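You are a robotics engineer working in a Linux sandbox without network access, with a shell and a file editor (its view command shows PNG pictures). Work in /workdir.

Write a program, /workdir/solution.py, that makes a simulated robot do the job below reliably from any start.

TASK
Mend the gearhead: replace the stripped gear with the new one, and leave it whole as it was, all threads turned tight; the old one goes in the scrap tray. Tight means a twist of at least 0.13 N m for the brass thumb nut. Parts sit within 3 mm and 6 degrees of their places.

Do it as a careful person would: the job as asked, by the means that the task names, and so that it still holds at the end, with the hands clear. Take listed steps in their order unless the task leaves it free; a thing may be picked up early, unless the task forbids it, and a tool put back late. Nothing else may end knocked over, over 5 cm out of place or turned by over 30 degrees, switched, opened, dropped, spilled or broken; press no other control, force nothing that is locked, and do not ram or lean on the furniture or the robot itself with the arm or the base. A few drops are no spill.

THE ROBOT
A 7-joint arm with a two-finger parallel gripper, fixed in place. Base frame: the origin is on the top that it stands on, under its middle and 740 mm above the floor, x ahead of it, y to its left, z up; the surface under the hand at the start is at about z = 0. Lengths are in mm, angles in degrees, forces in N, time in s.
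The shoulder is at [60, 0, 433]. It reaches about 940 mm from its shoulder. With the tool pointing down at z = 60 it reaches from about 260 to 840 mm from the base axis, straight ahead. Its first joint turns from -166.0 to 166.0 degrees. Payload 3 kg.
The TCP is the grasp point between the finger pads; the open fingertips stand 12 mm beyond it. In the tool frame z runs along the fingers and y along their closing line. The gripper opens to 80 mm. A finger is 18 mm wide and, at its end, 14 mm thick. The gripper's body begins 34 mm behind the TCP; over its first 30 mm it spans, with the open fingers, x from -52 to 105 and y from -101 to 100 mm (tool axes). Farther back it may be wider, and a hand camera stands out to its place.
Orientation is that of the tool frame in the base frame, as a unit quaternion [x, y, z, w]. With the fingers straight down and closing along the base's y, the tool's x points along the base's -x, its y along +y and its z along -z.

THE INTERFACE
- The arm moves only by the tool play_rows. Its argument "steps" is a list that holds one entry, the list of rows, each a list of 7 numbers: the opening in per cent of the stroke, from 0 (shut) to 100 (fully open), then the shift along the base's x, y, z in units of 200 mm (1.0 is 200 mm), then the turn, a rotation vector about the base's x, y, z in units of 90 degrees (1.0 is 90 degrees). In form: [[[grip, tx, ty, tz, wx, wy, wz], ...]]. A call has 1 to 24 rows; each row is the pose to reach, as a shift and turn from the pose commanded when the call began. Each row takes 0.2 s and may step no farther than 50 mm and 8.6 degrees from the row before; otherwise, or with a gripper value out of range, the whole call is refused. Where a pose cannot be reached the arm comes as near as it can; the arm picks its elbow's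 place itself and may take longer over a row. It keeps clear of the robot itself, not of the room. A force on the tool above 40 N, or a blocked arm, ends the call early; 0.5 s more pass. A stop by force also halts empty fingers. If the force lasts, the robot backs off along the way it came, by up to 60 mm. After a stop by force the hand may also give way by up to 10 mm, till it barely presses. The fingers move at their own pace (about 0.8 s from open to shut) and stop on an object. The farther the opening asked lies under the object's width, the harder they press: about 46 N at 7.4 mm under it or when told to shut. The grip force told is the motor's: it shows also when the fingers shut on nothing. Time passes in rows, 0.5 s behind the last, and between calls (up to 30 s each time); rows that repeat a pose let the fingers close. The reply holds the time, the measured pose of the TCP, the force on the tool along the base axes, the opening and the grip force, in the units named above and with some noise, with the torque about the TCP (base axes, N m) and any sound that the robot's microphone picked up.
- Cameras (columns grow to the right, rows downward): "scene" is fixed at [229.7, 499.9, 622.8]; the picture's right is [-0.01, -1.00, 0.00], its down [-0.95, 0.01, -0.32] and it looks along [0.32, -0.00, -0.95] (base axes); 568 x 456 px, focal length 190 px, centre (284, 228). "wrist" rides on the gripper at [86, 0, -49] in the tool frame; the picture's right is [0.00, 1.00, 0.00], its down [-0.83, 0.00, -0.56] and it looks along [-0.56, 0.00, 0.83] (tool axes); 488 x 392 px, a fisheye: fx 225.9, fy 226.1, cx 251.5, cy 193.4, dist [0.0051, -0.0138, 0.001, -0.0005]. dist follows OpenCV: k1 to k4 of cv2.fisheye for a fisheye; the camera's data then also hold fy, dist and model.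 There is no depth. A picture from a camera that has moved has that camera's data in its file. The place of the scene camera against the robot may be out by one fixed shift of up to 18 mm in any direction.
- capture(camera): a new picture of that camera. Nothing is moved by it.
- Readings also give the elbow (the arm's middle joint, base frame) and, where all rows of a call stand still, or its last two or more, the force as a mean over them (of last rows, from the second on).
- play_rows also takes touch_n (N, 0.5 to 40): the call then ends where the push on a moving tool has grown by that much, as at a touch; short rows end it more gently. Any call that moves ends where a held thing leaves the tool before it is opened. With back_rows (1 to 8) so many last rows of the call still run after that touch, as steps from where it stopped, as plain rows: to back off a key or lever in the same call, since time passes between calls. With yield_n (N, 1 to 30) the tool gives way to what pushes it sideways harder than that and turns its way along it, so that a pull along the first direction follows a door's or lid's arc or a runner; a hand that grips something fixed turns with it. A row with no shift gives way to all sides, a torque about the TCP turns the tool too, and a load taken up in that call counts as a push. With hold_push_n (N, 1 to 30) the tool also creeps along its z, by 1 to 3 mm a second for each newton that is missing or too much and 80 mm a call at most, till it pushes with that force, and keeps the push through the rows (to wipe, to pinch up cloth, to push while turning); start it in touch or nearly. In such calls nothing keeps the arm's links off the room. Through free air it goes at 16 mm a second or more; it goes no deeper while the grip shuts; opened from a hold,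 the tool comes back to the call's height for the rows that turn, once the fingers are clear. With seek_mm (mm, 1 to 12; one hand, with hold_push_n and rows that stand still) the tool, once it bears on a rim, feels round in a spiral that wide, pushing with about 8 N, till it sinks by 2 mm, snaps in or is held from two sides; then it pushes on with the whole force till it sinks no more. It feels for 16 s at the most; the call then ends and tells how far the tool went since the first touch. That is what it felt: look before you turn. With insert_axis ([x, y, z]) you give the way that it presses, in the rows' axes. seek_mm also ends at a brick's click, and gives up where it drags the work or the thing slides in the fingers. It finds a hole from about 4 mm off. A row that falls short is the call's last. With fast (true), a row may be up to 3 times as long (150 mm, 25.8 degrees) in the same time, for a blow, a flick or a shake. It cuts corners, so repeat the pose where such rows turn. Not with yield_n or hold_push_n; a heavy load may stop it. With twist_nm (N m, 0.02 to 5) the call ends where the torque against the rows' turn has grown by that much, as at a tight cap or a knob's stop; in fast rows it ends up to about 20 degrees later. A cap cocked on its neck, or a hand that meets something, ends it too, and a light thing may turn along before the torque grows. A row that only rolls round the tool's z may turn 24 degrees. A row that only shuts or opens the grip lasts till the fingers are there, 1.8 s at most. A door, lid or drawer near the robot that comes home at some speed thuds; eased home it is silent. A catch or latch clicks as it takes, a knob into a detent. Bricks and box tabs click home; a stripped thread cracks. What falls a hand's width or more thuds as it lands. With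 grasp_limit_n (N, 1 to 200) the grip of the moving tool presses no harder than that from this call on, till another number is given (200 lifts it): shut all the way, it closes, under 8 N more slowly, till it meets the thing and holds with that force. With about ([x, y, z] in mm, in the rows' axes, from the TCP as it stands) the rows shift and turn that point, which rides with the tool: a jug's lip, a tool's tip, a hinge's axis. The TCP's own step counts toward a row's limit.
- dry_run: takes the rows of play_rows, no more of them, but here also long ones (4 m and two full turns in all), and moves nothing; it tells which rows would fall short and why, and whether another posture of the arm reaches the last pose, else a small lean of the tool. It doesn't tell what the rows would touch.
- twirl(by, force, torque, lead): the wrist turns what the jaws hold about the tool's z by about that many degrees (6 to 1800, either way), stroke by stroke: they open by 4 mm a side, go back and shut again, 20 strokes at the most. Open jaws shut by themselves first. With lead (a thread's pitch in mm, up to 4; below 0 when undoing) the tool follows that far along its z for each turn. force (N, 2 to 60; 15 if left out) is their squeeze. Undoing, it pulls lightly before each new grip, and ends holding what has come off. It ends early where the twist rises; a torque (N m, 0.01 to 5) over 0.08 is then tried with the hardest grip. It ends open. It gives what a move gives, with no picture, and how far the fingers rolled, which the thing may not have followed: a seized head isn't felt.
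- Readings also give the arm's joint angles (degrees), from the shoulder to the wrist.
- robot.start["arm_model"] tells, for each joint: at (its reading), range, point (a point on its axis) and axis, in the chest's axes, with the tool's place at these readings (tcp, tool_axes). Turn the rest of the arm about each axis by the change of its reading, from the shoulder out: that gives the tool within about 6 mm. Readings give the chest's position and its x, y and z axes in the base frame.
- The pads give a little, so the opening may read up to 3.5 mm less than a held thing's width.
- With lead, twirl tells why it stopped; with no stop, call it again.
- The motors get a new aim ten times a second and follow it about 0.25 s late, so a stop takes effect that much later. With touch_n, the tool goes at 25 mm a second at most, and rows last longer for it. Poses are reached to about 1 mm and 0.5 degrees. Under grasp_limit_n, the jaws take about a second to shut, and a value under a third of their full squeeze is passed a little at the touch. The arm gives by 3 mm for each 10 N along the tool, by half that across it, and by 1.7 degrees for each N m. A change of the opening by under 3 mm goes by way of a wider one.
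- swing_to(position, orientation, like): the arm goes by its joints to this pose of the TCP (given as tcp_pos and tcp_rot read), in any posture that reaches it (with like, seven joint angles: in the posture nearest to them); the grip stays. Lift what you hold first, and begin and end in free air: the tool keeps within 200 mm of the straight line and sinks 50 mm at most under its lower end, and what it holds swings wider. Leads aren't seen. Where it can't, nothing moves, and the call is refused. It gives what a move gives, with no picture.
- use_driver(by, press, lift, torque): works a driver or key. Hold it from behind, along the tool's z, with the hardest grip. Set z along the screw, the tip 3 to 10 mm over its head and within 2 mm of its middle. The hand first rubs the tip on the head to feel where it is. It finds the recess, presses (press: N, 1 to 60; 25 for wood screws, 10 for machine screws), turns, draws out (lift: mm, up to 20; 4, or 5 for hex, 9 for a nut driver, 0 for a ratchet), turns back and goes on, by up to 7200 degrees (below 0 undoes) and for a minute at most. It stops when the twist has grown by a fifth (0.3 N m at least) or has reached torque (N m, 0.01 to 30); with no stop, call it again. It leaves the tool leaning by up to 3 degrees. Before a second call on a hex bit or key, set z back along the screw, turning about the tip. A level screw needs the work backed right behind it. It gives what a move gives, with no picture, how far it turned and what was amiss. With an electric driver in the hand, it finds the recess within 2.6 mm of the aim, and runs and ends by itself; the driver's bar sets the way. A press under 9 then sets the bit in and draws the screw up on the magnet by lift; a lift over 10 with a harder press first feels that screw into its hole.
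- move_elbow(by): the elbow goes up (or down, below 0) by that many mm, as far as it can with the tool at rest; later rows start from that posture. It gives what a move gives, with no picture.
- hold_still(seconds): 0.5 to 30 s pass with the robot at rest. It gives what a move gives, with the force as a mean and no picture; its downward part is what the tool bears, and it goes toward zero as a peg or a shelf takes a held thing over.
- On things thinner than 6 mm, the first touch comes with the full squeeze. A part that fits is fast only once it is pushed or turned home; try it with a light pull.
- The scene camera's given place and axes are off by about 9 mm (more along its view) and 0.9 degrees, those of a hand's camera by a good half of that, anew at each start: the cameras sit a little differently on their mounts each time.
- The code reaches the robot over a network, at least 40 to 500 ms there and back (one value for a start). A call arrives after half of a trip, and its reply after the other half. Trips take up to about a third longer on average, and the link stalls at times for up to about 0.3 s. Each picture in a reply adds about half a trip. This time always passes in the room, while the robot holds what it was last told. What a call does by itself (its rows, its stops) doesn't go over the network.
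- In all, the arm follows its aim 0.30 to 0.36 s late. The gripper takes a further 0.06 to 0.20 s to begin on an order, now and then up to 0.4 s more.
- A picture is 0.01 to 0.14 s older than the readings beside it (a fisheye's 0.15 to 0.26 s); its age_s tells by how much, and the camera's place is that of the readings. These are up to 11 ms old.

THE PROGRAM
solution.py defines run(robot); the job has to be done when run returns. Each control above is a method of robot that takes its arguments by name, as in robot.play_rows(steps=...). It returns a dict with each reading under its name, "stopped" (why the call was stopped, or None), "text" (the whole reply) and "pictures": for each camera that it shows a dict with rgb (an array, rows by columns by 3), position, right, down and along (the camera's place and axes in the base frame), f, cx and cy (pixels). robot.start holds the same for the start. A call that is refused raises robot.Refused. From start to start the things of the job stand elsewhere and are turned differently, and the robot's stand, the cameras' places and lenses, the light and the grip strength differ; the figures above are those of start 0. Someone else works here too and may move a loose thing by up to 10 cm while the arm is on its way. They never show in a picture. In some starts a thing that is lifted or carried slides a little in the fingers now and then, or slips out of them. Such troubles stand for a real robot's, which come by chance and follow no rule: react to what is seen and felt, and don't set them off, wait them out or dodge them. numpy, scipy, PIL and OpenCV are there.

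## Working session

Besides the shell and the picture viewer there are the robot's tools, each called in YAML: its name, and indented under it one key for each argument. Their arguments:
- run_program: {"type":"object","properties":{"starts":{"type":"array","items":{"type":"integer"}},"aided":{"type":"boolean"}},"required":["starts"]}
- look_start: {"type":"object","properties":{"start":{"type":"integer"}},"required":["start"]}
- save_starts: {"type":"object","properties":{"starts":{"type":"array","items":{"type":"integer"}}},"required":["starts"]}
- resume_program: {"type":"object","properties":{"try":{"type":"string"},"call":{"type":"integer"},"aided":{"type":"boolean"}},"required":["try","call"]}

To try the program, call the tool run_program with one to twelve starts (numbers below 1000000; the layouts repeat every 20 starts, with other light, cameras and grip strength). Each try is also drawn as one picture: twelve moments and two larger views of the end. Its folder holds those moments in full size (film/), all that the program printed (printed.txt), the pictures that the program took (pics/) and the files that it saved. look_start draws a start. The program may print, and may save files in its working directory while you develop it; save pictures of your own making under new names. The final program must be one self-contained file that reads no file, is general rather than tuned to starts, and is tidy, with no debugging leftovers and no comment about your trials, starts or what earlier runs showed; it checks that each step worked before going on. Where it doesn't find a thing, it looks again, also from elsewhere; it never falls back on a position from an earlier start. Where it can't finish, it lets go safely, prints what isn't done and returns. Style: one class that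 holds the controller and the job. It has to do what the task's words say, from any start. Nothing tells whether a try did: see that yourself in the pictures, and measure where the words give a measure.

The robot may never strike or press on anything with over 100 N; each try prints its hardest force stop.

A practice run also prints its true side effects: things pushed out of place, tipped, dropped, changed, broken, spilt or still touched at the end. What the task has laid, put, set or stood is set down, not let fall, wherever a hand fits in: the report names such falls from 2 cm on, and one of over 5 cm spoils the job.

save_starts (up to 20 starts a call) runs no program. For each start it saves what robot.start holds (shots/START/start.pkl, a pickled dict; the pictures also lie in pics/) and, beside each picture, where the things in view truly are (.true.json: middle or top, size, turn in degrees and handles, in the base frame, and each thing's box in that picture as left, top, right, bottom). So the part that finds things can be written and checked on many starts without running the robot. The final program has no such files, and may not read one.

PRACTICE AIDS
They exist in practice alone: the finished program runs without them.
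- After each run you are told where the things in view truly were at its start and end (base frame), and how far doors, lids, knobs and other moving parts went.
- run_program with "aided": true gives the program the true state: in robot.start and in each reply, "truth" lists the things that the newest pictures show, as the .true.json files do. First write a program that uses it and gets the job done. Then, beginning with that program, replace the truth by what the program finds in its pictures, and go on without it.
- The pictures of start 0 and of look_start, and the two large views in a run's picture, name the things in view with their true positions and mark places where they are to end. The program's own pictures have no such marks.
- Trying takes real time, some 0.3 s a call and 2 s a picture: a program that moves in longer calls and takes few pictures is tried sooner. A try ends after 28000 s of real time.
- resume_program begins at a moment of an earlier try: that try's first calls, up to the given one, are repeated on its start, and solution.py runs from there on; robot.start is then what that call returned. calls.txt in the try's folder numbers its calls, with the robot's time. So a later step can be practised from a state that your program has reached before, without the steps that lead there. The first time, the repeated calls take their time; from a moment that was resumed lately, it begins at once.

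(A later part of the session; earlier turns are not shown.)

View /workdir/runs/048_start303/film.png

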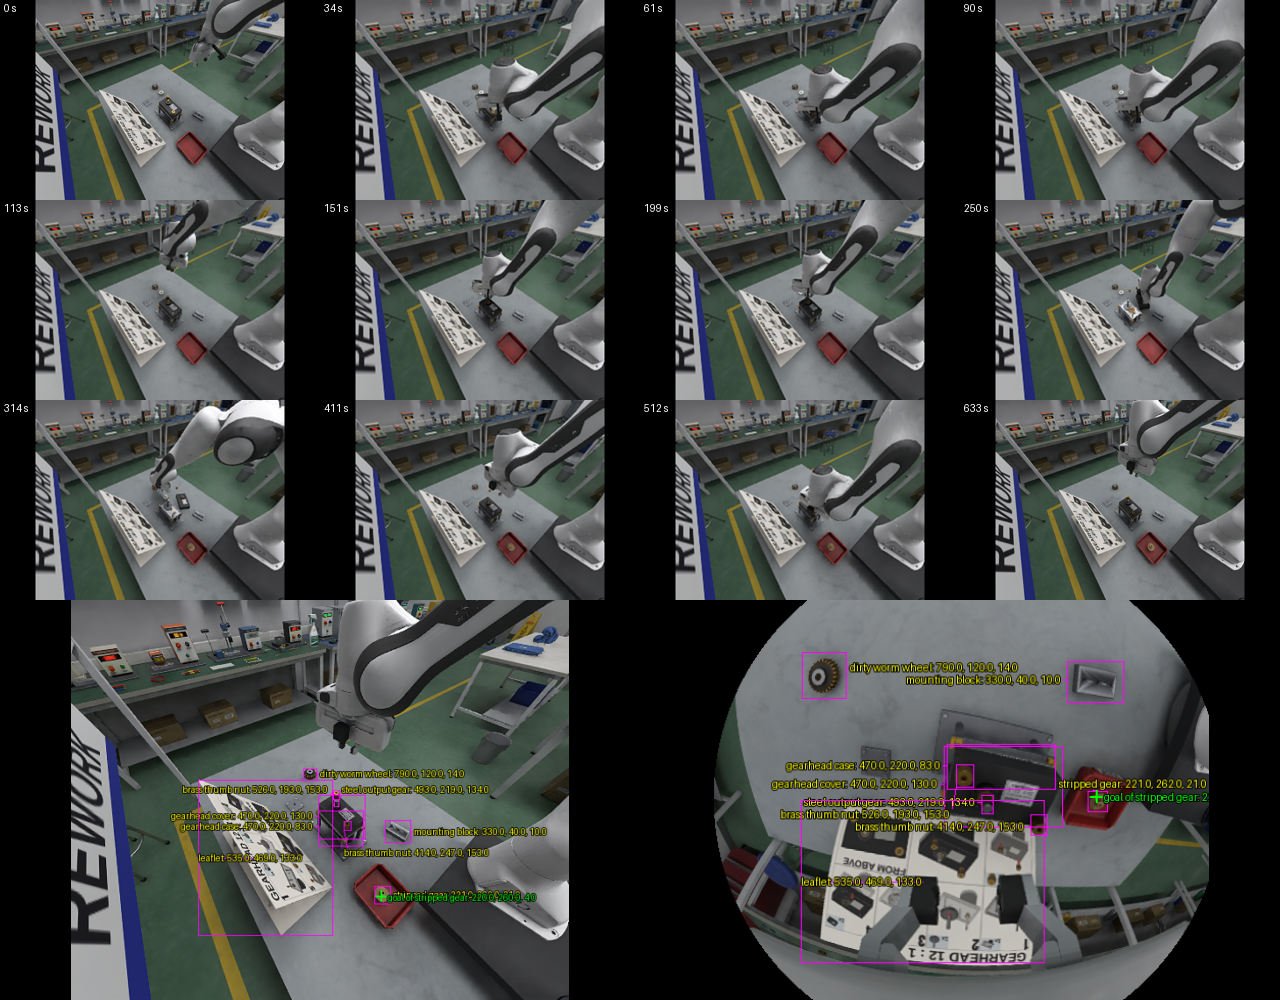

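```bash
cd /workdir && python3 -m py_compile solution.py && grep -nE "open\(|pickle|truth|imread|np\.load|LOG|start [0-9]" solution.py; grep -nE "^(class|def|import|from) " solution.py; sed -n 1,40p solution.py
```

```text
1117:        """Whether a brass part seen at this pose is in truth another one, the cover's bush or the motor's pinion."""
7:from itertools import product
9:import cv2
10:import numpy as np
11:from numpy.linalg import inv, norm
12:from scipy.optimize import least_squares
13:from scipy.spatial.transform import Rotation
18:def frame(origin=(0, 0, 0), turn=(0, 0, 0)):
26:def level(x=0.0, y=0.0, z=0.0, yaw=0.0):
30:def lean(angle):
34:def turn_of(pose):
38:def shifted(pose, by):
44:def raised(pose, by):
48:def apply(pose, points):
52:def heading(vector):
56:def tilt_of(pose):
60:def wrap(angle):
64:def ranked(results):
69:def steps_between(start, end, step=45.0, turn=8.0):
77:def box(x0, x1, y0, y1, z0, z1):
82:def drum(radius, z0, z1, x=0.0, y=0.0):
88:def placed(pose, solids):
93:def clearance(points, solids):
98:def hidden(points, eye, solids):
111:def ring(radius, z, count=16, x=0.0, y=0.0):
116:def lattice(xs, ys, zs):
120:def line(start, end, count):
126:def loop(corners, count):
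130:def rectangle(x0, x1, y0, y1, z, count):
174:def dark_box(half_width, bottom, top, rests):
204:def on_leaflet(xs, zs):
223:def round_part(name, drums, hue, **rest):
282:def finger_points(opening):
287:def finger_solids(opening):
292:def pointing_down(position, yaw):
297:def yaw_and_lean(tool):
306:def camera_pose(view, mount=None):
312:def project(view, points, camera=None):
325:def pick(image, pixels):
330:def make_view(picture, mount, tint=None, around=(0, 0, 0), reach=800):
365:def colour_cast(view, colours):
374:def table_tint(samples, cast):
380:def ramp(value, low, high):
384:def grid_round(centre, reach, step):
389:def below(pose):
394:def layer(views, cue, points):
404:def search(views, marks, centre, reach, step, yaws=(0,), most=1):
436:def visible_edges(view, thing, pose):
443:def nearest_edges(view, edges, pose, reach):
466:def fit(views, thing, pose, free, reaches=(4, 2, 2), calibrate=False, seen_at=None):
505:def fit_askew(views, thing, guess):
524:def fit_tumbled(views, centre):
534:def resting(part, middle, floor, tilt, azimuth=0.0):
541:def middle_of(part, pose):
545:def patch(view, part, middle, spare):
561:def faces(part, pose, eye, rays):
577:def likeness(patches, part, pose):
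590:def climb(merit, values, steps, halvings):
607:def track(views, part, pose, axes=(0, 1)):
615:def measure_resting(views, part, middle, floor):
641:def measure_leaning(views, part, middle):
657:def right_way_round(views, gear, pose):
674:def upside_down(gear, pose):
680:class Mender:
1729:def run(robot):
"""Mend a gearhead: take off the thumb nuts and the cover, swap the stripped gear, close it up again.

Lengths are in mm, angles in degrees. A pose is a 4x4 matrix. A solid is a convex body, given as rows
(n, d) with n.p + d <= 0 inside. The gearhead's frame lies on the table under the middle of the case,
with x along its long side; a loose part's frame lies in the middle of its underside.
"""
from itertools import product

import cv2
import numpy as np
from numpy.linalg import inv, norm
from scipy.optimize import least_squares
from scipy.spatial.transform import Rotation


# ---------------------------------------------------------------- geometry

def frame(origin=(0, 0, 0), turn=(0, 0, 0)):
    """The pose with this origin and this rotation vector."""
    pose = np.eye(4)
    pose[:3, :3] = Rotation.from_rotvec(np.array(turn, float), degrees=True).as_matrix()
    pose[:3, 3] = origin
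    return pose


def level(x=0.0, y=0.0, z=0.0, yaw=0.0):
    return frame((x, y, z), (0, 0, yaw))


def lean(angle):
    return frame(turn=(0, angle, 0))


def turn_of(pose):
    return Rotation.from_matrix(pose[:3, :3]).as_rotvec(degrees=True)


def shifted(pose, by):
    pose = pose.copy()
    pose[:3, 3] += by
```

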